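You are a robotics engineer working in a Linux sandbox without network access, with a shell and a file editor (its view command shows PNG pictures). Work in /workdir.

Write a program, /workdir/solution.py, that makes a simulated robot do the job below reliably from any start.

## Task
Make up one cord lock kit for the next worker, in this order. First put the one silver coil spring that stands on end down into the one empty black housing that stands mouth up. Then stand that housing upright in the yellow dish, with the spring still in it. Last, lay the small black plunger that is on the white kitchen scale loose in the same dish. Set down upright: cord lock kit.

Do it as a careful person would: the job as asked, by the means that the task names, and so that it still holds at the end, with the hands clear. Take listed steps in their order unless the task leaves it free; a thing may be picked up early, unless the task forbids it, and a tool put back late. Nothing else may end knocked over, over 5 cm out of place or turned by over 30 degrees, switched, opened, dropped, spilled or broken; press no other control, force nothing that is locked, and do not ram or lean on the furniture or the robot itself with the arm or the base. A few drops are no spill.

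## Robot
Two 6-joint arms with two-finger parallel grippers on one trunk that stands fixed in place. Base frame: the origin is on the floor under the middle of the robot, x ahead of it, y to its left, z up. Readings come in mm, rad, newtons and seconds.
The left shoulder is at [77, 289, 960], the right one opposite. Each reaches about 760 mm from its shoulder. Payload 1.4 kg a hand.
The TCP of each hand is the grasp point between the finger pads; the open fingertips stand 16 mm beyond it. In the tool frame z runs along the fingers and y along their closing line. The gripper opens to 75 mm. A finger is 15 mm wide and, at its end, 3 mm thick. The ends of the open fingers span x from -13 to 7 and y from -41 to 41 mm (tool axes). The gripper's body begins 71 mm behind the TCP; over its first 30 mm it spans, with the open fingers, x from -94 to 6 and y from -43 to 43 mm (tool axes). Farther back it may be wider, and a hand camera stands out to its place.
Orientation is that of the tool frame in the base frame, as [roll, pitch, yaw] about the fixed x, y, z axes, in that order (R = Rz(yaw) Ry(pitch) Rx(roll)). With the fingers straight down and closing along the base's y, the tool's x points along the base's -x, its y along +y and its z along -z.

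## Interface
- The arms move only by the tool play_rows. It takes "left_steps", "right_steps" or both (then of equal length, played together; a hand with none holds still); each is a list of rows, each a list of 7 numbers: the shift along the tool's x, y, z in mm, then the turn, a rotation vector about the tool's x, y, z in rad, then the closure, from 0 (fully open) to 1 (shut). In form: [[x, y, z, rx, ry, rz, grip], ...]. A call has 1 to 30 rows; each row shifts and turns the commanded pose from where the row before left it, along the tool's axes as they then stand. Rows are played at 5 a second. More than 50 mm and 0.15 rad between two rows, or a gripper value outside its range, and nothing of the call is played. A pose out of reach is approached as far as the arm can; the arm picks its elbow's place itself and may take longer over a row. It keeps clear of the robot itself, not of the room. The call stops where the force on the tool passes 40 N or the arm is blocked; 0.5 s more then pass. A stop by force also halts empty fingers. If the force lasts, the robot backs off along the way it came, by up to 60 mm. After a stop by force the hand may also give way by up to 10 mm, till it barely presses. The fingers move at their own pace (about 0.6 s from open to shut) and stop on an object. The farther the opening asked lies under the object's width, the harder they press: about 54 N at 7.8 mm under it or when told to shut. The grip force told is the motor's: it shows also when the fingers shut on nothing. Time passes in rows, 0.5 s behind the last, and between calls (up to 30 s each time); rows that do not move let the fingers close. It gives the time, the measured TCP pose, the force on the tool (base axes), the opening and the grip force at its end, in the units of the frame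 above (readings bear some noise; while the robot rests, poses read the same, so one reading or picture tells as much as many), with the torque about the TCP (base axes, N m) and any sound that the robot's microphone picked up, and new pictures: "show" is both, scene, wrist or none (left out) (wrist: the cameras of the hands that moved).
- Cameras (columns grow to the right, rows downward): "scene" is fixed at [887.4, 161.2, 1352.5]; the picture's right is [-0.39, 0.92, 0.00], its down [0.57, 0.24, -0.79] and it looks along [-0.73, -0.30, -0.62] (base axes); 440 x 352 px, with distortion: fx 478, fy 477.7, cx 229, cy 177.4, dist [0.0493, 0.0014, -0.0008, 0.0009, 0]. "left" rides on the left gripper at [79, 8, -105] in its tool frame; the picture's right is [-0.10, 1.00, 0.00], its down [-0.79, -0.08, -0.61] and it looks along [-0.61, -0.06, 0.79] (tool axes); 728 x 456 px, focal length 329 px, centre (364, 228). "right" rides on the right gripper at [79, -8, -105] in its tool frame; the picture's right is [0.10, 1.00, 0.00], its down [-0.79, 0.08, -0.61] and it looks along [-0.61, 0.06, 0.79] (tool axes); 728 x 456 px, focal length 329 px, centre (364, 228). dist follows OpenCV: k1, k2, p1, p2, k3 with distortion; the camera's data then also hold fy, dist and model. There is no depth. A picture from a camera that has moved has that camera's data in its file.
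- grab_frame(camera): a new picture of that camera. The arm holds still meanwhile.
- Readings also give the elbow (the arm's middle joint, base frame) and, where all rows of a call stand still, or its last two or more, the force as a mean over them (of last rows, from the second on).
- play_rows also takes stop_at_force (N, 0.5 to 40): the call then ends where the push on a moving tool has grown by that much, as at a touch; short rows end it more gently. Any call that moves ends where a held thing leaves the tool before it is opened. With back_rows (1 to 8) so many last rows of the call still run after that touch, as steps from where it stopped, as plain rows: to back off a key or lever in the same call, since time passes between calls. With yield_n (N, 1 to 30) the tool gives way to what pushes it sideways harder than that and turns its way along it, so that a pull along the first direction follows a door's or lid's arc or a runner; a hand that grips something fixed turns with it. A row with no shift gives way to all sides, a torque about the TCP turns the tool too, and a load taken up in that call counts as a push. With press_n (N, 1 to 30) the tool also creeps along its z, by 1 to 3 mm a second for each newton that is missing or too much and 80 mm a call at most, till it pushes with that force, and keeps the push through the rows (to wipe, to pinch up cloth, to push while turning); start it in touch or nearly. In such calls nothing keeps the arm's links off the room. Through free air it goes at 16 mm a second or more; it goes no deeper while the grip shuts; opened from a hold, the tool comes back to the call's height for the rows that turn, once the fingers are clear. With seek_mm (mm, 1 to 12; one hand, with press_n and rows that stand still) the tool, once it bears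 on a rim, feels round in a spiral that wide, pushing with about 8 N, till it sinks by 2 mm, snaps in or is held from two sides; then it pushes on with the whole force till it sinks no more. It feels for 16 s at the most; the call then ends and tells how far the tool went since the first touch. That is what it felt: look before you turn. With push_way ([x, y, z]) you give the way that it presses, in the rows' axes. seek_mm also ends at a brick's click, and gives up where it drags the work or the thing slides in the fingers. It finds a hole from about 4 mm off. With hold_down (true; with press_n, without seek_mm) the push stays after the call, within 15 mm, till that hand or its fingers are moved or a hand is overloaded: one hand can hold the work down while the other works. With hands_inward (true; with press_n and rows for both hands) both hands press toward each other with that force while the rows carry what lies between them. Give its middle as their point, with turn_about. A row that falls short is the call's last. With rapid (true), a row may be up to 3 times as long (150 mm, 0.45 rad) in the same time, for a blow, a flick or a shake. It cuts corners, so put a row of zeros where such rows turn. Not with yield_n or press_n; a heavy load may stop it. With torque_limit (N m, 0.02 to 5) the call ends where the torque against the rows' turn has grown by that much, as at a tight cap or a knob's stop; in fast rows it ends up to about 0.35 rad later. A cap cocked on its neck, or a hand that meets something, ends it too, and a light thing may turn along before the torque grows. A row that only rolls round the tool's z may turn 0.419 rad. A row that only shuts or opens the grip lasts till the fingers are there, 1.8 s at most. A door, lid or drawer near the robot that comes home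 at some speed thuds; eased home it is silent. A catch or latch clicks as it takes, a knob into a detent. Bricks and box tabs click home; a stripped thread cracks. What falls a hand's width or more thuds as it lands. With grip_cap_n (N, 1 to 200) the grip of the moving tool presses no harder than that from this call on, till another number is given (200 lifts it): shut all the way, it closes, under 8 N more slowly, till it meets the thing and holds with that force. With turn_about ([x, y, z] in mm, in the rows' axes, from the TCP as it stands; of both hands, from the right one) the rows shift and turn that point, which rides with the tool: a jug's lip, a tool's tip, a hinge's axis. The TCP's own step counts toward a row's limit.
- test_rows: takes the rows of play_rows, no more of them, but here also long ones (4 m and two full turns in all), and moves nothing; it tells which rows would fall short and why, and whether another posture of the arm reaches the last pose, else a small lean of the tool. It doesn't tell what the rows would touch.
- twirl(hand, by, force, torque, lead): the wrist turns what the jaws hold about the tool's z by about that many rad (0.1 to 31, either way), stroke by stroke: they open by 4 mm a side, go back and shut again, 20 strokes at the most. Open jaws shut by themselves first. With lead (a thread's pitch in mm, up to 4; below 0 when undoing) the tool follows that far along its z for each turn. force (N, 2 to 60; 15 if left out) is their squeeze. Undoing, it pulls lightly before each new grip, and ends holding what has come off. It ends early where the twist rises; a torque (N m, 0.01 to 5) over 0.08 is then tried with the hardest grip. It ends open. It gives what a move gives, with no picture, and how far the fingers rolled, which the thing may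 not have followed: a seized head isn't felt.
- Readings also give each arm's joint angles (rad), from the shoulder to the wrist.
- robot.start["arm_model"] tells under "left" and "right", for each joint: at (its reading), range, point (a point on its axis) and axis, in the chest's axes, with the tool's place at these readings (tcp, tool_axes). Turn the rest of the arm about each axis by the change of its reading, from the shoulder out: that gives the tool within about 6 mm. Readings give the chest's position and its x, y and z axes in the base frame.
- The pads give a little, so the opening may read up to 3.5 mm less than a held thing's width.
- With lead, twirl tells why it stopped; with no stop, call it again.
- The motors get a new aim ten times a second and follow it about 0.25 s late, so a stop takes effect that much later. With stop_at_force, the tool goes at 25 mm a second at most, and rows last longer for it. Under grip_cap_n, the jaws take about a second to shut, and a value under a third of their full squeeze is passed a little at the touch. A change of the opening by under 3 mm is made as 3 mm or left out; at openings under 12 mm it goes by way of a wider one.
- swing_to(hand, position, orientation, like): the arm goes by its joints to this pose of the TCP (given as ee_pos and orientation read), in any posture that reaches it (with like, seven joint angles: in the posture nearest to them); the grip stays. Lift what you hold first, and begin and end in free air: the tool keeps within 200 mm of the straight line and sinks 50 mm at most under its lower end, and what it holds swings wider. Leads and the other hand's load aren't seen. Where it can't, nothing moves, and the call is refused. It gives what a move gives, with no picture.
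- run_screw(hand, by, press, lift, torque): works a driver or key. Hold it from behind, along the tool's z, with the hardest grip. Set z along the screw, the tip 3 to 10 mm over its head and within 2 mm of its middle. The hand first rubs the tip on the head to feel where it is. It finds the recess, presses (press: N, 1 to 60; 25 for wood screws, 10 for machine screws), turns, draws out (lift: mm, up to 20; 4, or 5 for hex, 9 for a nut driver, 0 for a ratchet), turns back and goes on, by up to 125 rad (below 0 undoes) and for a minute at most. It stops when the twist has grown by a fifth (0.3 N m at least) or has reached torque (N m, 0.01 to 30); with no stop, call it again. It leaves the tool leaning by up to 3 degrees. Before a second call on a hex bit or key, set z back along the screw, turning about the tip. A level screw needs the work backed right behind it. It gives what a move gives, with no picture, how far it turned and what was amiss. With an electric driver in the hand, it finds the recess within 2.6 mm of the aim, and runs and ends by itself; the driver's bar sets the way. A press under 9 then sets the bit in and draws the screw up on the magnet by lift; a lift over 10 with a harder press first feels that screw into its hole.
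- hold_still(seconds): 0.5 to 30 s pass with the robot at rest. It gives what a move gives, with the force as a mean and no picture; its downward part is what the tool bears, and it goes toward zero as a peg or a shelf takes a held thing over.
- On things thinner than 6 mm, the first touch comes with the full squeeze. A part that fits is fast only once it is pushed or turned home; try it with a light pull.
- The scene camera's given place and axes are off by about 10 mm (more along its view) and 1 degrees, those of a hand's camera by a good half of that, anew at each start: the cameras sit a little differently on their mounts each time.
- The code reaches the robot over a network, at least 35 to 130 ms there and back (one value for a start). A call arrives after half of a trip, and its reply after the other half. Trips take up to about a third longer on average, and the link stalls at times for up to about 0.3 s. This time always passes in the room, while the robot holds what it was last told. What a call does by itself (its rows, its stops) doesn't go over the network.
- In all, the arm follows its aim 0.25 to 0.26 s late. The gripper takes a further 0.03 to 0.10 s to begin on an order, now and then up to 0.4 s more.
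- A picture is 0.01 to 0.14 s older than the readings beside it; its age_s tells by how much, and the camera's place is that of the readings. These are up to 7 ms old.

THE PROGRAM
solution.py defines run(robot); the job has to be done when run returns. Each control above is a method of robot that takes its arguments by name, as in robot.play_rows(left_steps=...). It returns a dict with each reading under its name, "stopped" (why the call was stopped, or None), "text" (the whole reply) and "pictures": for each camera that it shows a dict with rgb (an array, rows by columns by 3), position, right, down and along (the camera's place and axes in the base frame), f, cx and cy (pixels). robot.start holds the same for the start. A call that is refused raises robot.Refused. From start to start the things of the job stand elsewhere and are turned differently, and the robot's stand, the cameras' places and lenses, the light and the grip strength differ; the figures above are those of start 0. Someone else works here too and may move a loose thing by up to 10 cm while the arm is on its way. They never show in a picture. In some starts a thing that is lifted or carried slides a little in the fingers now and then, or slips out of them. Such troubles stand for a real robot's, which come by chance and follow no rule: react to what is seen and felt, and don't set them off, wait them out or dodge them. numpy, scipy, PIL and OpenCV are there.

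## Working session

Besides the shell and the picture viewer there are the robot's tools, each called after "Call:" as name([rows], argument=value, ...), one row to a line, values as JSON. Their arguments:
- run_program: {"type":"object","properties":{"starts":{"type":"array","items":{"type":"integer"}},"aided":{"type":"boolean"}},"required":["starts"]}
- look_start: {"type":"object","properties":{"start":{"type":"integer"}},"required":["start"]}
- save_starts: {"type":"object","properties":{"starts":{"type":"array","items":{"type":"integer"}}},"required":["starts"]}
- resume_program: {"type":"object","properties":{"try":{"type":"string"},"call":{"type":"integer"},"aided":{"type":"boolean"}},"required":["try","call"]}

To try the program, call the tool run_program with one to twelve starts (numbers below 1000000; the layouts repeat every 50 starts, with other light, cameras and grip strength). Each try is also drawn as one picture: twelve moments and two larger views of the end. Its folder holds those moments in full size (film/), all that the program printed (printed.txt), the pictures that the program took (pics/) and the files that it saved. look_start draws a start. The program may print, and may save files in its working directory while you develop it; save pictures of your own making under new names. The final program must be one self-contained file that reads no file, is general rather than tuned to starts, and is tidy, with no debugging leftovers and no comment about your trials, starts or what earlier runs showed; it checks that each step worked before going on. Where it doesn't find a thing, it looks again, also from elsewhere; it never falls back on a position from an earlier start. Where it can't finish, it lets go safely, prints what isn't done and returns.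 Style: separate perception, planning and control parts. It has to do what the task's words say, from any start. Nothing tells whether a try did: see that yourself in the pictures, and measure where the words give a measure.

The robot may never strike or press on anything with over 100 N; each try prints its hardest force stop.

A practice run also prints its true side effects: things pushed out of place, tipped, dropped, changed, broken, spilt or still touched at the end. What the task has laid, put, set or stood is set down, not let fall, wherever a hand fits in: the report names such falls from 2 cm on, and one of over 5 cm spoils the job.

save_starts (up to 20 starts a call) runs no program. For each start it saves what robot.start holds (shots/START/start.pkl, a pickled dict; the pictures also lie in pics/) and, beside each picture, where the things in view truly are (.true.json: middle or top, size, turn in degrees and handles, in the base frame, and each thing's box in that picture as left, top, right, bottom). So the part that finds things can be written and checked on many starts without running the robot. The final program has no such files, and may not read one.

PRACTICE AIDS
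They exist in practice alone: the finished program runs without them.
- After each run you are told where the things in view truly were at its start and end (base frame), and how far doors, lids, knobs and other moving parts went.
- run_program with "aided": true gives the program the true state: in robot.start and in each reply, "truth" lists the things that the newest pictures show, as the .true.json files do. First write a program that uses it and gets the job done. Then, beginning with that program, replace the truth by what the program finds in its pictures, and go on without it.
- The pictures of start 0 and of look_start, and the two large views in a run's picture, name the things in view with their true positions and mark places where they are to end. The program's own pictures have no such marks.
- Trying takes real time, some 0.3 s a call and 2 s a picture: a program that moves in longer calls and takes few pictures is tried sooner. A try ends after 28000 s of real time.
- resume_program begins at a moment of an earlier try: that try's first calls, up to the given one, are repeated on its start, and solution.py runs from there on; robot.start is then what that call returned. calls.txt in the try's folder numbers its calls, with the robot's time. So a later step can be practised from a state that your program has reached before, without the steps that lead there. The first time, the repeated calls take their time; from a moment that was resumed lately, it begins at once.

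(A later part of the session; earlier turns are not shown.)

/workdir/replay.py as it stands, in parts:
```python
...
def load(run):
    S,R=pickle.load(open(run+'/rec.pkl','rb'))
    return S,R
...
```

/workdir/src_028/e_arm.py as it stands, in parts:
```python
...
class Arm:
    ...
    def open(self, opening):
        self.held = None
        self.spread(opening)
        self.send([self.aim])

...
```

```bash
cd /workdir && cat src/d_plan.py src/e_arm.py
```

```text
# ---------------------------------------------------------------- planning

class Trouble(Exception):
    """A step that could not be done."""


CARRY_HEIGHT, OVER_RIM, OVER_ALL = 45.0, 54.0, 215.0
UPRIGHT_REACH, LONGEST_PULL, SPRING_HOLD = 450.0, 41.0, 9.5
PITCHES = np.radians(np.arange(0, 49, 3))
WIDTHS = {"spring": 5.0, "housing": 11.0, "plunger": 10.0}
SPRING_WAYS = [(swing, 18.0) for swing in np.radians([0, 25, -25, 50, -50, 75, -75, 100, -100])]
HOUSING_WAYS, MOUTH_WAYS = [(0.0, 25.0)], [(np.pi / 2, 26.0)]
PLUNGER_WAYS = [(0.0, 23.0)], [(0.96, 31.0), (-0.96, 31.0), (np.pi / 2, 33.0)]


def box(x, y, z):
    return np.array(np.meshgrid(x, y, z)).reshape(3, -1).T


def hand_points(opening):
    """Points on the fingers, the gripper's body and the camera, in the tool frame."""
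    depths = np.array([16, 11, 6, 1, -4, -12, -20, -32, -45, -68])
    thick = np.interp(-depths, [-16, 4, 45, 68], [3, 6.5, 27, 31])
    back = np.interp(-depths, [-16, 4, 68], [-5, -23, -70])
    one = np.vstack([np.c_[6 + (back - 6) * k, thick * j, depths] for k, j in ((0, 0), (0, 1), (0.5, 0.8), (1, 0), (1, 0.5))])
    return np.vstack([finger(one, -1, opening), finger(one, 1, opening),
                      box([6, -44, -94], [-43, 0, 43], [-71, -101]), CAMERA + box([-12, 12], [-22, 0, 22], [-14, 8])])


def clearance(world, points, names):
    """How near the points come to these things, in mm."""
    nearest = 100.0
    for thing in (world.things[name] for name in names if name in world.things):
        x, y, z = ((points - world.place(thing)) @ turn(thing.pose[2] * UP)).T
        if thing.name == "dish":
            radius = np.hypot(x, y)
            inner = ((z - DISH_FLOOR) * 23 - (radius - 32) * 30) / np.hypot(23, 30)
            gap = np.where((radius < 55) & (z < DISH_RIM), inner,
                           np.hypot(np.maximum(np.abs(radius - 57.5) - 2.5, 0), np.maximum(z - DISH_RIM, 0)))
        else:
            half, top = {"scale": (np.array(SCALE_SIZE) / 2, SCALE_TOP), "spring": ((3, 3), SPRING_LENGTH),
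                         "housing": ((9.5, 6), HOUSING_TOP), "plunger": ((10, 6), PLUNGER_HEIGHT)}[thing.name]
            gap = np.linalg.norm(np.maximum([np.abs(x) - half[0], np.abs(y) - half[1], z - top], 0), axis=0)
        nearest = min(nearest, gap.min())
    return nearest


class Grasp:
    """A hand's hold on a thing: the hand's axes, and the place of the thing's foot in the tool frame."""

    def __init__(self, hand, name, yaw, pitch, opening):
        self.hand, self.name, self.yaw, self.pitch, self.opening = hand, name, yaw, pitch, opening
        lean = np.sin(pitch)
        point, height = {
            "spring": ([0.5 + 5 * lean, 0.0, TIP], SPRING_HOLD + (5.5 - 5 * lean) * lean),
            "housing": ([0.0, 0.0, 9.0], 16.0),
            "plunger": ([0.5 + 4 * lean, 0.0, 13.5], 0.6 + 2.5 * np.cos(pitch) + (5.5 - 4 * lean) * lean),
        }[name]
        self.axes = self.turned(yaw)
        self.foot = point - height * self.axes[2]

    def turned(self, yaw):
        return tool_axes(yaw, self.pitch)

    def pose(self, foot, R=None):
        R = self.axes if R is None else R
        return foot - R @ self.foot, R

    def room(self, world, foot, R=None, names=None, opening=None):
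        """The hand's clearance from the other things with the held one's foot at a place."""
        p, R = self.pose(foot, R)
        names = names or set(world.things) - {self.name, world.support(foot)[0]}
        return clearance(world, p + hand_points(opening or self.opening) @ R.T, names)

    def reaches(self, world, foot, R=None):
        p, R = self.pose(foot, R)
        lift = max(world.table + CARRY_HEIGHT + 5 - foot[2], 30)
        bend = np.interp(np.arccos(min(-R[2, 2], 1)), PITCHES[[-5, -1]], [0.6, 0.35])
        return all(world.kinematics[self.hand].posture(p + z * UP, R, bend=bend) is not None for z in (0.0, lift))


def facing(yaw, bearing):
    """The two headings along an axis, the one nearer to the bearing first."""
    near = bearing + wrap(yaw - bearing, np.pi)
    return near, near - np.sign(near - bearing) * np.pi


def nearest_hands(world, *places):
    return sorted(HANDS, key=lambda hand: max(world.kinematics[hand].distance(p) for p in places))


def look_pose(world, hand, target, distance, swing=0.0, pitch=0.0, roll=0.0, lead=0.0, least_height=50.0):
    """A pose from which the camera sees target about that far beyond the fingertips.

    With lead (rad) the target shows that far clear of the fingers.
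    """
    kinematics = world.kinematics[hand]
    camera = world.mounts[hand][0] + world.errors[hand][World.SHIFT]
    sight = turn([0, lead, 0]) @ unit(np.array([6.0, 0, TIP]) - camera)
    for more in np.radians(np.arange(0, 61, 4)):
        for farther in (0, 40, 80):
            for yaw in kinematics.bearing(target) + swing * np.array([1, 0.5]):
                R = tool_axes(yaw, pitch + more) @ turn([roll, 0, 0])
                p = target - R @ (camera + sight * (141 + distance + farther))
                low = (p + hand_points(75) @ R.T)[:, 2].min()
                if pitch + more < 0.8 and low > world.table + least_height and kinematics.posture(p, R) is not None:
                    return p, R
    return None


def holds(world, hands, name, ways, least_room=3.0):
    """The holds on a thing that are in reach and clear of the others, the steepest first.

    Each way is a turn from the thing's own axis and the opening that it needs.
    """
    thing = world.things[name]
    foot = world.place(thing)
    for pitch in PITCHES:
        for hand in hands:
            bearing = world.kinematics[hand].bearing(foot)
            for swing, opening in ways:
                for yaw in [bearing + swing] if name == "spring" else facing(thing.pose[2] + swing, bearing):
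                    grasp = Grasp(hand, name, yaw, pitch, opening)
                    room = min(grasp.room(world, foot, opening=width) for width in (opening, WIDTHS[name]))
                    if abs(yaw - bearing) < 1.9 and room > least_room and grasp.reaches(world, foot):
                        yield grasp


def off_line(world, hand):
    """By how much the housing's long side is turned from the line to that hand's shoulder."""
    housing = world.things["housing"]
    return wrap(housing.pose[2] - world.kinematics[hand].bearing(housing.pose), np.pi)


def work_spots(world, hand):
    """Places round the housing, nearest first, where that hand has room to work with its fingers straight down."""
    spots = world.place(world.things["housing"]) + np.vstack([ring(radius, 0, 24) for radius in range(30, 256, 15)])
    return [spot for spot in spots if spot[0] > 300 and 300 < world.kinematics[hand].distance(spot) < UPRIGHT_REACH - 20
            and clearance(world, spot[None], ["spring", "scale", "dish"]) > 45]


def plan_turn(world, hand, spot):
    """A hold with which the housing can be stood on a spot in line with that hand's arm, and the hand's axes there."""
    for holder in sorted(HANDS, key=lambda other: other != hand):
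        for grasp in holds(world, [holder], "housing", HOUSING_WAYS):
            yaw = facing(world.kinematics[hand].bearing(spot), world.kinematics[holder].bearing(spot))[0]
            if all(grasp.room(world, spot, R) > 2 and grasp.reaches(world, spot, R)
                   for R in map(grasp.turned, np.linspace(yaw, grasp.yaw, 4))):
                return grasp, grasp.turned(yaw)
    return None


def plan_spring(world, hand):
    """A hold on the spring that also reaches the housing's mouth."""
    mouth = world.place(world.things["housing"]) + HOUSING_TOP * UP
    for least_room in (6.0, 1.5):
        for grasp in holds(world, [hand], "spring", SPRING_WAYS, least_room):
            if grasp.reaches(world, mouth - 10 * UP, grasp.turned(world.kinematics[hand].bearing(mouth))):
                return grasp
    return None


def along_housing(world, hand):
    """The heading of the housing's long side that points away from that hand's shoulder."""
    return world.kinematics[hand].bearing(world.things["housing"].pose) + off_line(world, hand)


def dish_floor(world):
    return world.place(world.things["dish"]) + DISH_FLOOR * UP


def housing_spot(world, grasp):
    """Where in the dish the housing is stood, to one side, and the hand's axes there."""
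    bearing = world.kinematics[grasp.hand].bearing(dish_floor(world))
    return dish_floor(world) + turn(bearing * UP) @ [-4 - 14 * np.sin(grasp.pitch), -14.0, 0], grasp.turned(bearing)


def serves_dish(world, hand, pitch):
    grasp = Grasp(hand, "housing", 0.0, pitch, 0.0)
    return grasp.reaches(world, *housing_spot(world, grasp))


def plan_housing(world, hands):
    """A hold on the housing with which it can be stood in the dish."""
    return next((grasp for grasp in holds(world, hands, "housing", HOUSING_WAYS)
                 if grasp.reaches(world, *housing_spot(world, grasp))), None)


def plunger_spot(world, grasp):
    """The place in the dish, farthest from all, where a held plunger is laid and the hand's axes there, or None."""
    floor = dish_floor(world)
    bearing, opening = world.kinematics[grasp.hand].bearing(floor), grasp.opening - 6
    pitches = [pitch for pitch in PITCHES[PITCHES >= grasp.pitch]
               if grasp.reaches(world, floor - 22 * heading(bearing), tool_axes(bearing, pitch))]
    for lift in (1.0, 8.0):
        for pitch in pitches[:5]:
            height, options = lift + PLUNGER_LENGTH / 2 * np.sin(pitch - grasp.pitch), []
            for spot in floor + np.vstack([ring(radius, height, count) for radius, count in ((22, 24), (18, 16), (14, 8))]):
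                for swing in np.radians([0, 20, -20]):
                    R = tool_axes(bearing + swing, pitch)
                    room = min(grasp.room(world, spot, R, ["housing"], opening) - 3,
                               grasp.room(world, spot + 3 * UP, R, ["dish", "scale"], opening) + 2,
                               clearance(world, spot + ring(10.0, 3, 12), ["housing"]) - 3)
                    options.append((room - abs(swing), spot, R))
            for room, spot, R in sorted(options, key=lambda option: -option[0]):
                if room > (5 if lift < 2 and pitch < pitches[:5][-1] else 2) and grasp.reaches(world, spot, R):
                    return spot, R
    return None


def plan_plunger(world):
    """A hold on the plunger with which it can be laid in the dish: across its width where that can be."""
    for ways in PLUNGER_WAYS:
        for hand in nearest_hands(world, dish_floor(world)):
            grasp = next(holds(world, [hand], "plunger", ways), None)
            if grasp and plunger_spot(world, grasp):
                return grasp
    return None


def plan_pull(world, longest):
    """A hand, its pose astride the dish's near rim, and a short pull that brings the dish nearer."""
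    dish = world.place(world.things["dish"])
    body = dish + np.vstack([SHAPES["dish"], ring(54.0, SCALE_TOP)])
    others, options = set(world.things) - {"dish"}, []
    for hand in HANDS:
        kinematics = world.kinematics[hand]
        bearing = kinematics.bearing(dish)
        toward_scale = np.sign(np.cross(heading(bearing), world.place(world.things["scale"]) - dish)[2])
        for pitch in PITCHES:
            R = tool_axes(bearing, pitch) @ turn([0, 0, -toward_scale * np.pi / 2])
            p = dish + DISH_RIM * UP - (DISH_RADIUS - 2) * heading(bearing) - 6 * R[:, 2]
            if kinematics.posture(p, R) is None or clearance(world, p + hand_points(30) @ R.T, others) < 4:
                continue
            for way in bearing + np.radians(np.arange(120, 241, 15)):
                for length in longest * np.array([1, 0.75, 0.5]):
                    if min(clearance(world, body + k * length * heading(way), others) for k in (0.5, 1)) > 5:
                        options.append((kinematics.distance(dish + length * heading(way)), hand, p, R, length * heading(way)))
            break
    return min(options, key=lambda option: option[0])[1:] if options else None


# ---------------------------------------------------------------- control: one arm

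EMPTY = 3.0


class Arm:
    """Moves a hand to true poses, making up for the calibrated errors and the joints' friction."""

    FRICTION = np.array([0.003, 0.012, 0.007, 0.005, 0.005, 0.005])
    FINEST = np.array([0.0015, 0.0008, 0.001, 0.002, 0.004, 0.004])
    SHAKE = np.outer(np.linspace(1.5, 0.3, 24) * np.cos(np.arange(24) * 2 * np.pi / 3),
                     [0.005, 0.016, -0.016, 0.013, 0.007, 0.007])
    ALL, IN_PLANE, LAST = np.array([[1, 1, 1, 1, 1, 1], [0, 1, 1, 1, 0, 0], [0, 0, 0, 0, 0, 1]], bool)

    def __init__(self, robot, hand, world):
        self.robot, self.hand, self.world = robot, hand, world
        self.kinematics = world.kinematics[hand]
        self.bias, self.play, self.droop = np.zeros((3, 6))
        self.read(robot.start)
        self.way, self.settled = np.zeros((2, 6))
        self.take_aim()
        self.closure, self.held, self.stopped = 0.0, None, False

    def take_aim(self):
        """Take the arm to be commanded to where it rests."""
        self.aim = self.joints + self.droop
        self.command = self.kinematics.forward(self.aim)

    def regain(self):
        """After a stop, go up a little and find out anew where the arm is commanded to."""
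        droop, self.stopped = self.droop, False
        self.shift(20 * UP, 5, settle=True, tolerance=np.inf)
        self.droop = droop
        self.take_aim()

    def read(self, reply):
        self.reply, self.opening = reply, reply[self.hand + "_width"]
        R = Rotation.from_euler("xyz", reply[self.hand + "_orientation"]).as_matrix()
        near = np.array(reply[self.hand + "_joint angles"])[Kinematics.JOINTS]
        p = np.array(reply[self.hand + "_ee_pos"], float)
        self.joints = self.kinematics.inverse(p, R, near, -0.1, -0.1)[0] + self.bias

    def error(self, joints):
        return self.world.joint_errors(self.hand, self.kinematics.gravity(joints)) + self.play

    def pose(self):
        return self.kinematics.forward(self.joints + self.error(self.joints))

    def foot(self):
        """Where the held thing's foot is."""
        p, R = self.pose()
        return p + R @ self.held.foot

    def tip(self):
        """Where the lowest corner of the fingertips is."""
        return lowest_tip(*self.pose(), self.opening)

    def look(self):
        self.reply = {**self.reply, **self.robot.grab_frame(camera=self.hand)}
        view = self.world.view(self.hand, self.reply, self.play)
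        self.bias = self.bias + 0.5 * (view.joints - self.joints)
        self.joints, self.play = view.joints, view.play
        return view

    def move(self, p, R, pace=35.0, settle=False, joints=ALL, tolerance=5.0):
        """Go straight to a pose with these joints, by pace mm a row; with settle, precisely."""
        start, axes = self.pose()
        spin = rotvec(axes.T @ R)
        count = int(np.ceil(max(np.linalg.norm(p - start) / pace, np.linalg.norm(spin) / 0.11, 1)))
        if np.linalg.norm(p - start) > 60:
            self.play = np.zeros(6)
        q, path = self.joints, []
        for share in np.arange(1, count + 1) / count:
            true, miss = self.kinematics.inverse(start + share * (p - start), axes @ turn(share * spin),
                                                 q + self.error(q), 0.08, 0.3)
            q = true - self.error(true)
            path.append(q)
        if miss > tolerance:
            raise Trouble(f"the {self.hand} hand can't reach {np.round(p)}")
        (self.settle if settle else self.follow)(path, joints)
        dbg("  mv", self.hand[0], len(path), settle, "lag", (self.aim - self.joints) * 1e3, "miss", (self.pose()[0] - p) @ turn(self.kinematics.bearing(p) * UP))  #DBG

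    def shift(self, by, pace=35.0, **options):
        p, R = self.pose()
        self.move(p + by, R, pace, **options)

    def carry(self, place, R, pace, settle=False):
        """Take the held thing's foot to a place."""
        self.move(place - R @ self.held.foot, R, pace, settle)

    def sidestep(self, by):
        """Move the fingertips along their closing line with the last joint alone, which is the finest."""
        lever = self.kinematics.jacobian(self.joints)[:3, 5] @ self.kinematics.forward(self.joints)[1][:, 1]
        self.settle([self.joints + self.LAST * by / lever], self.LAST)

    def follow(self, path, joints):
        """Play a path of joint readings. Each joint's aim leads it by its friction."""
        way, last, aims = self.way, self.joints, []
        for q in path:
            moves = np.abs(q - last) > self.FINEST
            way, last = np.where(moves, np.sign(q - last), way), np.where(moves, q, last)
            aims.append(last + self.droop + way * self.FRICTION)
        self.send(np.where(joints, aims, self.aim), rest=4)
        self.way = np.where(joints, way, self.way)

    def settle(self, path, joints):
        """Play a path with a dying tremor, which leaves the joints in the middle of their friction's dead band."""
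        aims = np.vstack([path, path[-1] + self.SHAKE, path[-1]]) + self.droop
        self.send(np.where(joints, aims, self.aim))
        self.way, self.settled = np.where(joints, 0.0, self.way), self.settled + joints
        self.droop = self.droop + joints * (self.aim - self.joints - self.droop) / np.minimum(self.settled + 0.5, 5)

    def send(self, aims, rest=1, **options):
        rows = []
        for aim in aims:
            shift, spin = self.step_to(aim)
            parts = 1 + int(max(np.linalg.norm(shift) / 46, np.linalg.norm(spin) / 0.14, np.abs(aim - self.aim).max() / 0.15))
            rows += [self.row_to(q) for q in np.linspace(self.aim, aim, parts + 1)[1:]]
            self.aim = aim
        rows += [[0.0] * 6 + [self.closure]] * rest
        for end in range((len(rows) - 1) % 30 + 1, len(rows) + 1, 30):
            self.read(self.robot.play_rows(**{self.hand + "_steps": rows[max(end - 30, 0):end]}, **options))
            if self.reply["stopped"] or "out of reach" in self.reply["text"]:
                self.take_aim()
                self.stopped = True
                raise Trouble(f"the {self.hand} arm was stopped: {self.reply['stopped'] or 'out of reach'}")
        if self.held and self.opening < EMPTY:
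            raise Trouble(f"the {self.held.name} is not in the hand")

    def step_to(self, q):
        (p, R), (to, axes) = self.command, self.kinematics.forward(q)
        return R.T @ (to - p), rotvec(R.T @ axes)

    def row_to(self, q):
        """The next row, in round figures that the robot follows exactly."""
        (p, R), (shift, spin) = self.command, self.step_to(q)
        shift, spin = np.round(shift, 1), np.radians(np.round(np.degrees(spin), 2))
        self.command = p + R @ shift, R @ turn(spin)
        return [*map(float, shift), *map(float, spin), self.closure]

    def spread(self, opening):
        """Set empty fingers to an opening with the next move."""
        if not self.held:
            self.closure = 1 - opening / 75

    def open(self, opening):
        self.held = None
        self.spread(opening)
        self.send([self.aim])

    def grip(self, force):
        self.closure = 1.0
        self.send([self.aim] * 2, grip_cap_n=force)

    def rise(self, height):
        """Go straight up till the fingertips are that high over the table."""
        missing = self.world.table + height - self.tip()[2]
        if missing > 6:
            self.shift(missing * UP, 20, tolerance=np.inf)

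    def travel(self, p, R, height=58.0):
        """Go to a pose, passing at least that high over the table."""
        self.rise(height)
        lack = self.world.table + height - (p + TIP * R[:, 2])[2]
        if lack > 6:
            self.move(p + lack * UP, R, tolerance=np.inf)
        self.move(p, R)

    def park(self):
        side = np.sign(self.kinematics.shoulder[1])
        self.travel(np.r_[self.kinematics.shoulder[:2] + [220, side * 90], self.world.table + 240], tool_axes(side * 0.3), 100)
```

```bash
cd /workdir && cat src/b2_things.py; cat e12.py; cat dev_tail.py
```

```text
def spots(view, table, bright):
    """Places of small bright or dark things that stand alone on the table, likeliest first."""
    step, height = 2.0, SPRING_LENGTH / 2 if bright else HOUSING_TOP * 0.7
    grid, uv = view.plan(np.array([450.0, 0.0, table + height]), 450, step)
    known = (sample(view.clear, uv, 0) > 0.5) & ((grid - view.camera.p) @ view.camera.R[:, 2] > 30)
    sharpness = view.camera.f / np.linalg.norm(grid - view.camera.p, axis=-1) ** 2 * (view.camera.p[2] - table)
    known &= sharpness > 0.25
    values = np.log(sample(blur(view.rgb.min(2) if bright else view.rgb.max(2), 0.6), uv, 0) + 8)
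    ground = cv2.medianBlur((45 * values).astype(np.uint8), 31).astype(np.float32) / 45
    excess = (values - ground) * known
    strength = blur(excess if bright else -excess, (2.0 if bright else 3.5) / step)
    peaks = (strength == cv2.dilate(strength, disc(15 / step))) & (strength > 0.12) & known
    found = []
    for k in zip(*np.nonzero(peaks)):
        place = grid[k] - height * UP
        score = min(strength[k], prominence(view, place, bright))
        if score > 0.25:
            found.append((score, place))
    return sorted(found, key=lambda spot: -spot[0])


def looks_like_table(log_colour):
    return log_colour.max() < np.log(190) and np.ptp(log_colour) < 0.45


def prominence(view, place, bright):
    """By how much a small thing is brighter, or darker, than all of the table round it."""
    radius, height = (9, SPRING_LENGTH) if bright else (20, HOUSING_TOP)
    points, normals = outline(view.camera, place + np.vstack([ring(radius, 0, 16), ring(radius, height, 16)]), 32)
    gaps = np.array([1.0, 3.0, 6.0])[:, None, None] * max(view.camera.pixels_per_mm(place), 0.7)
    around = view.camera.project(points) + gaps * normals
    clear = sample(view.clear, around)
    if np.isnan(clear).mean() > 0.05 or (clear > 0.5).mean() < 0.6:
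        return 0.0
    own = view.camera.project(place + np.vstack([ring(radius / 5, z * height, 8) for z in (0.3, 0.5, 0.7)]))
    own, around = (np.log(np.stack([sample(view.rgb[..., c], uv, 0) for c in range(3)], -1) + 8)
                   for uv in (own, around[clear > 0.5]))
    ground = np.median(around, 0)
    if not looks_like_table(ground):
        return 0.0
    own, around = (colours.min(1) if bright else -colours.max(1) for colours in (own, around))
    return np.percentile(own, 65) - 2 * np.percentile(around, 90) + np.median(around)


def is_bare(view, place, radius=30.0):
    """Whether the view shows nothing but plain table round a place."""
    grid, uv = view.plan(place, radius + 10, 1.0)
    inside, around = (np.linalg.norm(grid - place, axis=-1) < radius + more for more in (0, 10))
    if not (sample(view.clear, uv[around], 0) > 0.5).all():
        return False
    colours = np.log(np.stack([sample(channel, uv, 0) for channel in cv2.split(view.rgb)], -1) + 8)
    colours[~around] = np.median(colours[inside], 0)
    ground = np.median(colours[inside], 0)
    return looks_like_table(ground) and np.abs(blur(colours, 1.5) - blur(colours, 6.0))[inside].max() < 0.2


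def window(middle, half, zoom=4):
    """The pixel coordinates of a finely sampled square of the picture."""
    ticks = np.arange(-half, half, 1 / zoom)
    return middle + np.stack(np.meshgrid(ticks, ticks), -1)


def nearest_blob(mask, uv, middle, bridge):
    """The pixels of the blob nearest to middle; gaps up to bridge samples wide don't split it."""
    if not mask.any():
        return None
    _, labels = cv2.connectedComponents(cv2.dilate(mask.astype(np.uint8), disc(bridge / 2)))
    labels = labels * mask
    areas = np.bincount(labels.ravel())
    areas[0] = 0
    distance = np.where(areas[labels] > 0.3 * areas.max(), np.linalg.norm(uv - middle, axis=-1), np.inf)
    return uv[labels == labels.flat[distance.argmin()]]


def enclose(camera, pixels, shape, place, axes, freedom, clear=None, halo=0.0):
    """Move a convex shape until it just encloses the pixels: by how many mm it misses, and its outline."""
    normals = ring(1.0, 0, 24)[:, :2]
    seen = pixels[(pixels @ normals.T).argmax(0)]
    if clear is not None:
        free = sample(clear, seen + 1.5 * normals, 0) > 0.5
        if free.sum() < 18:
            return np.inf, None
        normals, seen = normals[free], seen[free]
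    freedom, moved = np.r_[freedom, 0.7], np.zeros(7)
    swell = halo
    for _ in range(8):
        points = shape[(camera.project(place + shape @ axes.T) @ normals.T).argmax(0)]
        world = place + points @ axes.T
        error = ((camera.project(world) - seen) * normals).sum(1) + swell
        slope = camera.slope(world, normals)
        J = np.c_[slope, np.cross(world - place, slope), np.ones(len(slope))] * freedom
        step = -np.linalg.solve(J.T @ J + np.eye(7), J.T @ error + moved)
        moved += step
        step *= freedom
        place, axes, swell = place + step[:3], turn(step[3:6]) @ axes, swell + step[6]
    miss = np.sqrt(np.mean(error ** 2) + 0.25 * (swell - halo) ** 2) / camera.pixels_per_mm(place)
    return miss, Edges(points, seen, normals, 1.0, place, axes)


def glints(view, middle, half, pixels_per_mm, held=False):
    """The cluster of thin bright marks nearest to middle, which is how coiled wire shows."""
    uv, probe, white = window(middle, half), disc(max(2 * pixels_per_mm, 3)), view.rgb.min(2)
    marks = sample(cv2.morphologyEx(white, cv2.MORPH_TOPHAT, probe.max(1, keepdims=True) if held else probe), uv, 0)
    ground, top = np.median(marks), np.percentile(marks, 99.3)
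    if top < 3 * ground + 15:
        return None
    marked = marks > ground + 0.35 * (top - ground)
    if held:
        marked &= sample(white, uv, 0) > 0.6 * np.percentile(sample(white, uv, 0)[marked], 90)
    return nearest_blob(marked, uv, middle, 4 * 2.5 * pixels_per_mm)


def find_spring(view, place):
    """The outline of a spring that stands near a place."""
    camera, middle = view.camera, place + SPRING_LENGTH / 2 * UP
    size = camera.pixels_per_mm(middle)
    pixels = glints(view, camera.project(middle), 20 * size, size)
    if pixels is None:
        return None
    place = camera.on_level(pixels.mean(0), middle[2]) - SPRING_LENGTH / 2 * UP
    miss, edges = enclose(camera, pixels, SHAPES["spring"], place, np.eye(3), SLIDE, view.clear)
    view.dbg = miss
    return edges if miss < 0.6 + 0.5 / size else None


def edge_field(view, middle, half, zoom):
    """The direction of the colour edges in a window, as vectors of twice their angle, at most 1 long."""
    uv = window(middle, half, zoom)
    patch = np.stack([sample(channel, uv, 0) for channel in cv2.split(np.log(blur(view.rgb, 0.5) + 12))], -1)
    known = sample(cv2.erode(view.clear, disc(1)), uv, 0) > 0.5
    dx, dy = cv2.Sobel(patch, -1, 1, 0), cv2.Sobel(patch, -1, 0, 1)
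    xx, yy, xy = (blur((a * b).sum(2), 0.5 * zoom) * known for a, b in ((dx, dx), (dy, dy), (dx, dy)))
    grain = np.median((xx + yy)[known]) if known.any() else 0.0
    return (np.stack([xx - yy, 2 * xy], -1) / (xx + yy + 4 * grain + 1e-6)[..., None]).astype(np.float32)


def match_housing(view, place, yaws, within, zoom=2):
    """The score, mouth's pixel and yaw at which the outlines of a housing and its mouth lie best along edges."""
    camera, top = view.camera, place + HOUSING_TOP * UP
    middle, size = camera.project((place + top) / 2), camera.pixels_per_mm(top)
    half, reach = int(20 * size) + 2, int(within * size) + 1
    field, best = edge_field(view, middle, half + reach, zoom), (0.0, middle, 0.0)
    for yaw in yaws:
        score = 1.0
        for shape, count in ((HOUSING_BODY, 80), (SHAPES["housing"], 40)):
            points, normals = outline(camera, place + shape @ turn(yaw * UP).T, count)
            columns, rows = np.clip(np.round((camera.project(points) - middle + half) * zoom), 0, 2 * half * zoom - 1).T
            pattern = np.zeros((2 * half * zoom, 2 * half * zoom, 2), np.float32)
            nx, ny = normals.T
            np.add.at(pattern, (rows.astype(int), columns.astype(int)), np.c_[nx * nx - ny * ny, 2 * nx * ny] / count)
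            score = score * np.sqrt(np.maximum(cv2.matchTemplate(field, pattern, cv2.TM_CCORR), 0))
        _, peak, _, at = cv2.minMaxLoc(score)
        if peak > best[0]:
            best = peak, camera.project(top) + np.array(at) / zoom - reach, yaw
    return best


def find_housing(view, place):
    """The edge of the mouth of a housing that stands near a place; it is rough if the spring glints in it."""
    yaw = 0.0
    for turns, within, zoom, least in ((np.arange(0, 180, 10), 14, 2, 0.25), (np.arange(-8, 9, 2), 2, 3, 0.42)):
        score, pixel, yaw = match_housing(view, place, yaw + np.radians(turns), within, zoom)
        view.dbg = score
        if score < least:
            return None
        place = view.camera.on_level(pixel, place[2] + HOUSING_TOP) - HOUSING_TOP * UP
    edges = trace_mouth(view, place, yaw, view.clear) if glint_in_mouth(view, place, yaw) < 1.2 else None
    return edges or rough_mouth(view, place, yaw)


def track_housing(view, place, yaw):
    """Find a housing of known place and yaw again in a view too flat to tell its distance."""
    score, pixel, _ = match_housing(view, place, [yaw], 6, 3)
    view.dbg = score
    top = place + HOUSING_TOP * UP
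    shift = view.camera.R[:, :2] @ (pixel - view.camera.project(top)) / view.camera.pixels_per_mm(top)
    return rough_mouth(view, place + shift, yaw) if score > 0.42 else None


def rough_mouth(view, place, yaw):
    axes = turn(yaw * UP)
    points, normals = outline(view.camera, place + SHAPES["housing"] @ axes.T, 24)
    edges = Edges((points - place) @ axes, view.camera.project(points), normals, 1.0, place, axes)
    edges.roughness = 3.0
    return edges


def trace_mouth(view, place, yaw, clear):
    reach = max(1.0, 0.7 * view.camera.pixels_per_mm(place))
    edges = trace(view.camera, 1000 - view.grey, clear, SHAPES["housing"], place, turn(yaw * UP),
                  SLIDE_AND_TURN, (reach, reach, 1.0), 3, 44, along_mouth_side)
    return edges if edges is not None and edges.share > 0.7 else None


def along_mouth_side(points):
    return (np.abs(points[:, :2]) < np.array(MOUTH_SIZE) / 2 - 1).any(1)


def find_upright(view, name, place, within, possible):
    """The spring or the housing: at a place, or else at a likely spot within some mm of it, where that is possible."""
    def places():
        if view.shows(place + 15 * UP):
            yield place
        yield from [spot for _, spot in spots(view, place[2], name == "spring")
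                    if np.linalg.norm(spot - place) < within and possible(spot)][:4]

    finds = ((find_spring if name == "spring" else find_housing)(view, spot) for spot in places())
    return next((edges for edges in finds if edges is not None and possible(edges.place)), None)


def dark_marks(view, place, within, avoid):
    """Places of the plunger-sized dark marks near a place, strongest first, but none near those to avoid."""
    step, lift = 1.5, PLUNGER_HEIGHT / 2 * UP
    grid, uv = view.plan(place + lift, within + 20, step)
    values = np.log(sample(view.rgb.max(2), uv, 0) + 8)
    strength = blur(cv2.morphologyEx(values, cv2.MORPH_BLACKHAT, disc(13 / step)), 3.5 / step)
    peaks = (strength == cv2.dilate(strength, disc(9 / step))) & (strength > 0.2) & (sample(view.clear, uv, 0) > 0.5)
    peaks &= np.linalg.norm(grid - place - lift, axis=-1) < within
    for point in avoid:
        peaks &= np.linalg.norm(grid - view.camera.on_level(view.camera.project(point), grid[0, 0, 2]), axis=-1) > 13
    return grid[peaks][np.argsort(-strength[peaks])] - lift


def find_plunger(view, place, within, avoid):
    """The dark mark near a place that best has the plunger's outline."""
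    fits = [outline_plunger(view, mark) for mark in dark_marks(view, place, within, avoid)[:4]]
    miss, edges = min(fits, key=lambda fit: fit[0], default=(np.inf, None))
    view.dbg = miss
    return edges if miss < 1.0 else None


def outline_plunger(view, place):
    """By how many mm a plunger lying near a place misses the sharp edges there, and its outline."""
    camera = view.camera
    middle, size = camera.project(place + PLUNGER_HEIGHT / 2 * UP), camera.pixels_per_mm(place)
    uv = window(middle, 16 * size)
    smooth = blur(view.grey, 0.7)
    steepness = sample(np.hypot(cv2.Sobel(smooth, -1, 1, 0), cv2.Sobel(smooth, -1, 0, 1)) * view.clear, uv, 0)
    pixels = nearest_blob(steepness > 0.5 * np.percentile(steepness, 99.5), uv, middle, 8 * size)
    if pixels is None:
        return np.inf, None
    fits = (enclose(camera, pixels, SHAPES["plunger"], place, turn(yaw * UP), (20, 20, 1e-6, 1e-6, 1e-6, 1.0),
                    view.clear, 1.2) for yaw in np.arange(8) * np.pi / 4)
    return min(fits, key=lambda fit: fit[0])


def spring_slide(view, foot, axes):
    """How far along the fingers the held spring's foot shows from where it should be, in mm, or None."""
    camera, middle = view.tool_camera, foot + axes[:, 2] * SPRING_LENGTH / 3
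    size = camera.pixels_per_mm(middle)
    pixels = glints(view, camera.project(middle), 12 * size, size, True)
    if pixels is None:
        return None
    way = camera.project(foot + [0, 0, 0.5]) - camera.project(foot - [0, 0, 0.5])
    expected = (camera.project(foot + SHAPES["spring"] @ axes.T) @ way).max()
    return ((pixels @ way).max() - expected) / (way @ way)


def glint_in_mouth(view, place, yaw):
    """How much brighter than the housing's rim the brightest part of its inside is, as a ratio."""
    grid, uv = view.plan(place + HOUSING_TOP * UP, 9, 0.25)
    values = sample(view.rgb.min(2), uv, 0)
    beyond = (np.abs((grid - place) @ turn(yaw * UP))[..., :2] - np.array(MOUTH_SIZE) / 2).max(-1)
    return np.percentile(values[beyond < -0.3], 96) / (np.median(values[(beyond > 0.2) & (beyond < 1.4)]) + 3)
def run(robot):
    job=Job(robot);job.activate('right');arm=job.arms['right'];K=arm.kinematics
    out=[]
    for r,b,pitch in ((300,20,0),(430,30,0),(380,10,20)):
        R=tool_axes(np.radians(b),np.radians(pitch));p=np.r_[K.shoulder[:2]+r*heading(np.radians(b))[:2],850.];F=turn(np.radians(b)*UP)
        arm.spread(20);arm.travel(p+30*UP,R)
        for k in range(3): arm.move(p+6*UP,R,4,settle=True)
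        for rep in range(10):
            arm.move(p,R,4,settle=True)
            row=[(arm.pose()[0]-p)@F]
            for z in (6,12,18):
                q=arm.pose()[0]
                arm.move(p-z*UP+F[:,1]*row[0][1],R,2.0 if rep%2 else 1.0,joints=arm.IN_PLANE)
                row.append((arm.pose()[0]-p+z*UP)@F)
            out.append((r,rep,np.array(row)))
            arm.move(p+6*UP,R,4)
    pickle.dump(out,open('ex.pkl','wb'))


import pickle, traceback
np.set_printoptions(suppress=True, linewidth=250, precision=1, floatmode="fixed", legacy="1.25")
_LINES, _REC = [], []
def dbg(*a):
    _LINES.append("[%d] " % len(_REC) + " ".join("%.2f" % x if isinstance(x, float) else str(x) for x in a))
def tru(arm):
    T = {t["name"]: t for t in arm.reply.get("truth", [])}
    out = []
    for n, k in (("yellow dish", "D"), ("coil spring", "S"), ("cord lock housing with spring", "H"), ("cord lock plunger", "P")):
        if n in T: out.append("%s%s y%s t%s" % (k, np.array(T[n].get("centre", T[n].get("top"))), T[n].get("yaw"), T[n].get("tilt")))
    if out: dbg("    truth", *out)
class _Rec:
    def __init__(s, robot):
        s.robot, s.start, s.Refused = robot, robot.start, robot.Refused
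    def __getattr__(s, name):
        def call(**kw):
            r = getattr(s.robot, name)(**kw)
            c = dict(r); c["pictures"] = {k: dict(p, rgb=cv2.imencode(".png", p["rgb"])[1]) for k, p in (r.get("pictures") or {}).items()}
            _REC.append((name, kw, c))
            return r
        return call
_main = run
def run(robot):
    try:
        _main(_Rec(robot))
    except Exception:
        print(traceback.format_exc()[-900:])
    open("dbg.txt", "w").write("\n".join(_LINES) + "\n")
    pickle.dump((robot.start, _REC), open("rec.pkl", "wb"))
```

```bash
cd /workdir && cat > t68.py <<'E'
import pickle,glob,numpy as np
np.set_printoptions(suppress=True,linewidth=200,precision=2)
allr=[]
for f in sorted(glob.glob('runs/032_start*/ex.pkl')):
    out=pickle.load(open(f,'rb'))
    print(f)
    for r in (300,430,380):
        for pace in (0,1):
            A=np.array([o[2] for o in out if o[0]==r and o[1]%2==pace])
            print(r,'pace',[1.0,2.0][pace],'along mean',A[:,:,0].mean(0),'sd',A[:,:,0].std(0),'| across',(A[:,:,1]-A[:,:1,1]).mean(0),'| z',A[:,:,2].mean(0),A[:,:,2].std(0))
            allr.append(A)
A=np.concatenate(allr)
print(A[:,:,0].mean(0),A[:,:,0].std(0),A[:,:,2].mean(0),A[:,:,2].std(0))
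print(np.corrcoef(A[:,:,0].T))
print(np.corrcoef(A[:,:,2].T))
d=A[:,:,1]-A[:,:1,1]; print(d.mean(0),d.std(0))
E
python t68.py
```

```text
runs/032_start103/ex.pkl
300 pace 1.0 along mean [-0.21 -0.57 -0.3   0.13] sd [0.86 1.02 0.42 0.26] | across [ 0.   -0.06  0.03  0.17] | z [-0.12 -0.32  0.04  0.42] [0.37 1.26 0.36 0.17]
300 pace 2.0 along mean [ 0.13  0.   -0.24 -0.07] sd [0.7  0.48 0.47 0.49] | across [ 0.    0.17  0.16 -0.01] | z [0.28 0.58 0.18 0.52] [0.57 0.61 0.75 0.5 ]
430 pace 1.0 along mean [0.01 0.51 0.67 0.18] sd [0.46 0.39 0.27 0.76] | across [0.   0.19 0.31 0.5 ] | z [0.22 0.16 1.08 0.44] [0.69 1.27 1.   1.01]
430 pace 2.0 along mean [0.55 0.34 0.13 0.23] sd [0.64 0.64 0.39 0.48] | across [0.   0.24 0.2  0.09] | z [0.36 0.14 0.2  0.72] [0.65 0.79 0.87 0.9 ]
380 pace 1.0 along mean [-0.32 -0.57 -0.64  0.01] sd [0.93 1.15 0.68 0.59] | across [ 0.   -0.28 -0.11 -0.18] | z [-0.2  -0.7  -0.18  0.2 ] [0.51 1.26 0.37 0.58]
380 pace 2.0 along mean [-0.07  0.4  -0.42  0.07] sd [0.75 0.51 0.48 0.68] | across [ 0.   -0.22 -0.12 -0.27] | z [-0.16  0.4   0.16  0.38] [0.43 0.28 0.35 0.98]
runs/032_start120/ex.pkl
300 pace 1.0 along mean [-0.59 -0.63 -0.68 -0.98] sd [0.64 0.36 0.4  0.51] | across [ 0.   -0.05 -0.07 -0.2 ] | z [-0.74 -0.58 -0.3  -0.42] [0.27 0.91 0.29 0.47]
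300 pace 2.0 along mean [ 0.16 -0.85 -0.91 -0.74] sd [0.52 0.59 0.72 1.24] | across [ 0.    0.09  0.09 -0.03] | z [-0.08 -1.06 -0.6  -0.48] [0.55 0.67 0.62 0.88]
430 pace 1.0 along mean [ 0.18  0.14 -0.03 -0.21] sd [0.36 0.62 0.29 0.64] | across [0.   0.09 0.08 0.2 ] | z [0.56 0.46 0.5  0.74] [1.05 0.69 0.59 0.42]
430 pace 2.0 along mean [-0.15 -0.9  -0.39 -0.21] sd [0.63 0.95 0.47 0.73] | across [0.   0.11 0.07 0.17] | z [ 0.3  -0.12  0.72  1.2 ] [1.34 0.6  0.56 0.75]
380 pace 1.0 along mean [-0.1  -0.2  -0.78 -1.22] sd [0.92 0.72 1.04 0.8 ] | across [ 0.   -0.08 -0.04  0.08] | z [ 0.5   0.06 -0.66 -0.32] [0.63 0.95 0.89 0.56]
380 pace 2.0 along mean [-0.12 -0.11 -0.43 -0.56] sd [0.77 0.92 0.54 0.29] | across [ 0.   -0.41 -0.41 -0.45] | z [-0.3   0.06 -0.28 -0.1 ] [0.92 0.66 0.28 0.94]
runs/032_start124/ex.pkl
300 pace 1.0 along mean [ 0.29 -0.27 -0.32 -0.32] sd [0.73 0.51 0.83 0.41] | across [ 0.   -0.01 -0.14 -0.14] | z [ 0.1  -0.42 -0.32 -0.04] [0.18 0.38 0.25 0.19]
300 pace 2.0 along mean [ 0.26 -0.41 -0.79 -0.5 ] sd [0.73 0.33 0.26 0.27] | across [ 0.   -0.03 -0.07 -0.04] | z [ 0.12 -0.6  -0.36  0.14] [0.41 0.56 0.29 0.42]
430 pace 1.0 along mean [-0.7   0.22  0.03  0.3 ] sd [0.38 0.4  0.48 0.26] | across [0.   0.09 0.11 0.09] | z [-1.4   0.08  0.62  1.06] [0.8  0.98 0.71 0.81]
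430 pace 2.0 along mean [ 0.3  -0.13 -0.16  0.42] sd [0.35 0.49 1.05 1.08] | across [0.   0.27 0.13 0.21] | z [ 0.9  -0.76 -0.32  0.54] [0.75 0.87 0.82 0.46]
380 pace 1.0 along mean [0.05 0.44 0.19 0.1 ] sd [0.58 0.26 0.32 0.47] | across [0.   0.24 0.1  0.15] | z [-0.06  1.    0.88  0.38] [0.5  0.54 0.43 0.58]
380 pace 2.0 along mean [0.11 0.75 0.33 0.17] sd [0.44 0.35 0.53 0.45] | across [ 0.    0.05 -0.1   0.13] | z [-0.12  0.84  0.56  0.66] [0.16 0.43 0.54 0.22]
runs/032_start126/ex.pkl
300 pace 1.0 along mean [-0.27 -1.05 -0.87 -1.28] sd [0.59 0.99 0.58 0.24] | across [0.   0.31 0.17 0.22] | z [-0.08 -0.9  -0.4  -0.14] [0.37 0.76 0.52 0.5 ]
300 pace 2.0 along mean [ 0.21 -0.89 -0.91 -0.81] sd [0.43 0.64 0.45 0.3 ] | across [0.   0.19 0.18 0.22] | z [ 0.08 -0.68 -0.46 -0.38] [0.39 0.66 0.54 0.12]
430 pace 1.0 along mean [ 0.4  -0.81 -0.94 -0.34] sd [0.23 0.46 0.71 0.51] | across [ 0.   -0.29 -0.2  -0.17] | z [ 0.94 -0.22  0.22  0.9 ] [0.52 0.51 0.79 0.9 ]
430 pace 2.0 along mean [-0.14 -0.99 -0.79 -0.5 ] sd [0.4  0.44 0.38 0.51] | across [ 0.    0.08 -0.06 -0.07] | z [-0.44 -1.16  0.62  0.9 ] [0.59 0.7  0.38 0.47]
380 pace 1.0 along mean [-0.21 -0.36 -1.12 -0.9 ] sd [0.42 0.34 0.35 0.47] | across [0.   0.39 0.69 0.57] | z [-0.28 -0.08 -0.28  0.16] [0.16 0.51 0.3  0.38]
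380 pace 2.0 along mean [ 0.14 -1.02 -1.08 -0.74] sd [0.48 0.29 0.34 0.32] | across [0.   0.35 0.34 0.4 ] | z [ 0.12 -0.34 -0.44  0.2 ] [0.32 0.82 0.45 0.69]
runs/032_start134/ex.pkl
300 pace 1.0 along mean [ 0.09 -0.24 -0.56 -0.32] sd [0.58 0.49 0.33 0.27] | across [0.   0.22 0.02 0.28] | z [-0.1   0.2  -0.2   0.24] [0.17 0.51 0.54 0.43]
300 pace 2.0 along mean [-0.15 -0.59 -0.46 -0.11] sd [0.61 0.46 0.33 0.45] | across [ 0.    0.16 -0.02  0.01] | z [ 0.3  -0.22  0.18  0.  ] [0.81 0.55 0.4  0.46]
430 pace 1.0 along mean [-0.21 -0.7  -0.53  0.31] sd [0.7  0.28 0.35 0.71] | across [0.   0.12 0.05 0.07] | z [-0.12 -0.74  0.66  0.86] [1.   1.14 0.55 0.78]
430 pace 2.0 along mean [ 0.25  0.13 -0.25  0.02] sd [0.68 0.83 0.6  0.54] | across [0.   0.04 0.06 0.25] | z [ 0.14 -0.16  0.16  0.54] [0.71 0.96 0.61 0.56]
380 pace 1.0 along mean [ 0.21 -0.22 -0.8  -0.65] sd [0.3  0.16 0.43 0.28] | across [0.   0.16 0.14 0.07] | z [0.36 0.52 0.2  0.2 ] [0.17 0.73 0.58 0.48]
380 pace 2.0 along mean [ 0.21 -0.47 -0.2  -0.45] sd [0.38 0.36 0.2  0.34] | across [ 0.    0.1  -0.01  0.08] | z [-0.02  0.46  0.52  0.32] [0.53 0.51 0.53 0.53]
[ 0.01 -0.3  -0.44 -0.3 ] [0.66 0.78 0.68 0.73] [ 0.04 -0.14  0.09  0.33] [0.76 0.95 0.74 0.76]
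[[ 1.   -0.02 -0.09  0.02]
 [-0.02  1.    0.55  0.28]
 [-0.09  0.55  1.    0.51]
 [ 0.02  0.28  0.51  1.  ]]
[[ 1.    0.02 -0.17 -0.1 ]
 [ 0.02  1.    0.25  0.11]
 [-0.17  0.25  1.    0.37]
 [-0.1   0.11  0.37  1.  ]]
[0.   0.07 0.05 0.08] [0.   0.36 0.33 0.39]
```

```bash
cd /workdir && cat >> t68.py <<'E'
print('across consecutive', np.diff(A[:,:,1],axis=1).std(0))
print('along consecutive', np.diff(A[:,:,0],axis=1).std(0))
print(A[:12,:,1])
E
python t68.py | tail -15; cat src/b_see.py | head -120
```

```text
[0.   0.07 0.05 0.08] [0.   0.36 0.33 0.39]
across consecutive [0.36 0.31 0.29]
along consecutive [1.03 0.7  0.7 ]
[[ 0.1   0.47  0.38  0.18]
 [ 0.29  0.54  0.77  0.6 ]
 [ 0.36  0.08  0.23  0.52]
 [ 0.17  0.03  0.02  0.6 ]
 [ 0.17 -0.33 -0.14  0.06]
 [ 0.24  0.46  0.84  0.4 ]
 [ 0.4   0.42  0.44  0.46]
 [ 0.08  0.05 -0.15  0.32]
 [ 0.42  0.6   0.65 -0.38]
 [-0.13  0.36  0.01  0.14]
 [-0.22  0.16  0.09  0.44]
 [ 0.23  0.27  0.57  0.91]]


# ---------------------------------------------------------------- perception: shapes

def ring(radius, z, count=32):
    angles = np.arange(count) * 2 * np.pi / count
    return np.c_[radius * np.cos(angles), radius * np.sin(angles), np.full(count, float(z))]


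def plate(length, width, z, corner=0.0):
    """The edge of a level rectangle, its length along x, with round corners."""
    arc = ring(1.0, 0.0, 24) @ turn([0, 0, np.pi / 24]).T
    return arc * corner + np.sign(arc) * [length / 2 - corner, width / 2 - corner, 0] + z * UP


SCALE_SIZE, SCALE_TOP, SCALE_KEY = (220.0, 170.0), 18.0, (86.0, 55.0)
DISH_RADIUS, DISH_RIM, DISH_FLOOR = 60.0, 37.0, 7.0
SPRING_WIDTH, SPRING_LENGTH = 6.0, 17.0
HOUSING_TOP, MOUTH_SIZE = 24.0, (11.0, 7.0)
PLUNGER_LENGTH, PLUNGER_WIDTH, PLUNGER_HEIGHT = 16.0, 11.0, 6.0

SHAPES = {
    "scale": np.vstack([plate(*SCALE_SIZE, z, 20.0) for z in (17.6, 12.3)]),
    "dish": np.vstack([ring(59.2, 36.3, 48), ring(50.3, 14.0, 48), ring(34.0, 0.0, 48)]),
    "spring": np.vstack([ring(SPRING_WIDTH / 2, z, 16) for z in (0.3, SPRING_LENGTH - 0.3)]),
    "housing": plate(*MOUTH_SIZE, HOUSING_TOP),
    "plunger": np.vstack([plate(PLUNGER_LENGTH, PLUNGER_WIDTH, z, 1.0) for z in (0.2, PLUNGER_HEIGHT - 0.2)]
                         + [[[PLUNGER_LENGTH / 2 + 3, y, z] for y in (-1.5, 1.5) for z in (1.5, 4.5)]]),
}
HOUSING_BODY = np.vstack([plate(11.5, 10.0, 0.0, 2.5), plate(18.0, 11.5, 6.3, 3.5),
                          plate(17.5, 11.4, 19.3, 3.5), plate(13.6, 9.9, HOUSING_TOP, 2.4)])
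# One finger in the tool frame; y counts outward from its pad.
FINGER_END = np.array([[6.0, 0.15, 16], [6.0, 2.83, 16], [-4.9, 0.15, 16],
                       [6.3, 6.2, -4], [6.3, 0.15, -4], [-22.4, 0.15, -4]])
FINGER_ROOT = np.array([[6.0, 31, -68], [6.0, 27, -45], [6.0, 0, -68], [-52.0, 0, -68]])


def finger(points, side, opening):
    return (points + [0, opening / 2, 0]) * [1, side, 1]


def lowest_tip(p, R, opening):
    corners = p + np.vstack([finger(FINGER_END[:3], side, opening) for side in (-1, 1)]) @ R.T
    return corners[corners[:, 2].argmin()]


# ---------------------------------------------------------------- perception: pictures

class Camera:
    def __init__(self, p, R, f, centre):
        self.p, self.R, self.f, self.centre = p, R, f, centre

    def project(self, X):
        c = (X - self.p) @ self.R
        return self.centre + self.f * c[..., :2] / np.maximum(c[..., 2:], 1e-3)

    def ray(self, uv):
        xy = (np.asarray(uv) - self.centre) / self.f
        return unit(np.concatenate([xy, np.ones_like(xy[..., :1])], -1) @ self.R.T)

    def on_level(self, uv, z):
        ray = self.ray(uv)
        return self.p + ray * (z - self.p[2]) / np.minimum(ray[..., 2:], -1e-3)

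    def pixels_per_mm(self, X):
        return self.f / max((X - self.p) @ self.R[:, 2], 1e-3)

    def slope(self, X, normals):
        """How far each point's image moves along its normal per mm that the point moves."""
        c = (X - self.p) @ self.R
        along = -(normals * c[:, :2]).sum(1) / c[:, 2]
        return (np.c_[normals, along] * self.f / c[:, 2:]) @ self.R.T


def sample(image, uv, outside=np.nan):
    """Image values at pixel coordinates, in which the first pixel's middle is (0.5, 0.5)."""
    return map_coordinates(image, [uv[..., 1] - 0.5, uv[..., 0] - 0.5], np.float32, order=1, cval=outside)


def blur(image, sigma):
    return cv2.GaussianBlur(image, (0, 0), sigma)


def disc(radius):
    size = 2 * int(round(radius)) + 1
    return cv2.getStructuringElement(cv2.MORPH_ELLIPSE, (size, size))


def fill_hull(mask, uv, value=1):
    hull = cv2.convexHull(np.clip(uv, -2000, 2000).astype(np.float32))
    cv2.fillConvexPoly(mask, np.round((hull - 0.5) * 16).astype(np.int32), value, shift=4)


def outline(camera, points, count):
    """Points spread along the outline of a convex body, and its outward normals in the picture."""
    corners = points[cv2.convexHull(camera.project(points).astype(np.float32), returnPoints=False)[:, 0]]
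    following = np.roll(corners, -1, 0)
    sides = camera.project(following) - camera.project(corners)
    lengths = np.linalg.norm(sides, axis=1)
    ends = np.cumsum(lengths)
    places = (np.arange(count) + 0.5) * ends[-1] / count
    k = np.searchsorted(ends, places)
    back = ((ends[k] - places) / lengths[k])[:, None]
    return following[k] + (corners[k] - following[k]) * back, unit(sides[k] @ [[0, -1], [1, 0]])


def snap(image, uv, normals, reach):
    """Where the image falls outward by the largest share near each point, and the size of that fall."""
    steps = np.arange(-reach - 2, reach + 2.01, 0.25)
    lines = uv[:, None] + normals[:, None] * steps[:, None]
    across = (normals @ [[0, 1], [-1, 0]])[:, None] * 0.7
    profile = sum(sample(image, lines + k * across) for k in (-1, 0, 1)) / 3
    fall = np.nan_to_num(profile[:, :-4] - profile[:, 4:])
    steps = steps[2:-2]
    share = fall / (np.nan_to_num(profile[:, 2:-2]) + 15) * (np.abs(steps) <= reach)
    near = np.abs(steps - steps[share.argmax(1)][:, None]) <= 1.0
    peak = (fall * near).argmax(1)
    height = fall[np.arange(len(uv)), peak]
    weight = (np.abs(steps - steps[peak][:, None]) <= 1.25) * (np.clip(fall - 0.4 * height[:, None], 0, None) + 1e-9)
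    return uv + normals * ((weight @ steps) / weight.sum(1))[:, None], height * np.isfinite(profile).all(1)
```

```bash
cd /workdir && cat lg.sh; ./lg.sh 030_start134 70 110 | cut -c1-220
```

```text
#!/bin/bash
# lg.sh run from to [pattern-to-drop]
awk -v a=$2 -v b=$3 '{n=substr($1,2,length($1)-2)+0; if(n>=a&&n<=b)print}' runs/$1/dbg.txt | grep -vE "${4:-  mv |cal }" | sed -E 's/ +/ /g; s/\.0([] ])/\1/g; s/ D\[[^]]*\] y[^ ]* t[^ ]*//; s/ P\[[^]]*\] y[^ ]* t90//' | cut -c1-170
[72] feel housing -2.56 [-0.8 -0.2 4.8]
[73] feel housing -2.75 [-2.1 -0.4 7.7]
[74] see housing [-1.5 -1.1 0] 23 0.49 glint 0.41
[74] felt -2.37 749.24 [-0.1 0.2 -2.7]
[79] see spring [ 0.1 1.4 -0] 0 0.17
[82] see spring [ 0.3 -0.4 0] 0 0.10
[84] see spring [ 0.3 -0.5 -0] 0 0.12
[86] feel spring 0.63 [-3 -0.7 4.7]
[87] see spring [-0.6 -0 0] 0 0.14
[87] felt -1.73 749.28 [-0.3 -0.2 0.7]
[89] see spring [0.4 0.5 0] 0 0.21
[89] take spring miss [-0.3 1 0.4]
[91] see spring [-0.3 -0.1 0] 0 0.15
[91] take spring miss [ 0.2 0.4 -0]
[92] gripped spring 5.40 8.10 [ 0.3 0 25.5]
[96] see housing [ 0.8 -0.7 0] 22 0.75 glint 0.32
[98] slide 0.21
[98] mouth (array([-0.7, 0.8, -0]), 26)
[98] aim [-0.3 0.7 13.1]
[100] slide -10.58
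[100] mouth (array([-0.3, -0.2, 0]), 17)
[100] aim [-0.4 0 6.2]
[101] sink 4.50 False -1.59 1.72
[103] sink 5.50 False -2.17 4.81
[107] see housing [-8 -3.3 0] 30 0.59 glint 0.66
[109] slide 3.38
[109] mouth (array([-0.1, 0.6, 0]), 25)
[109] aim [ 0.1 1.2 12.8]
```

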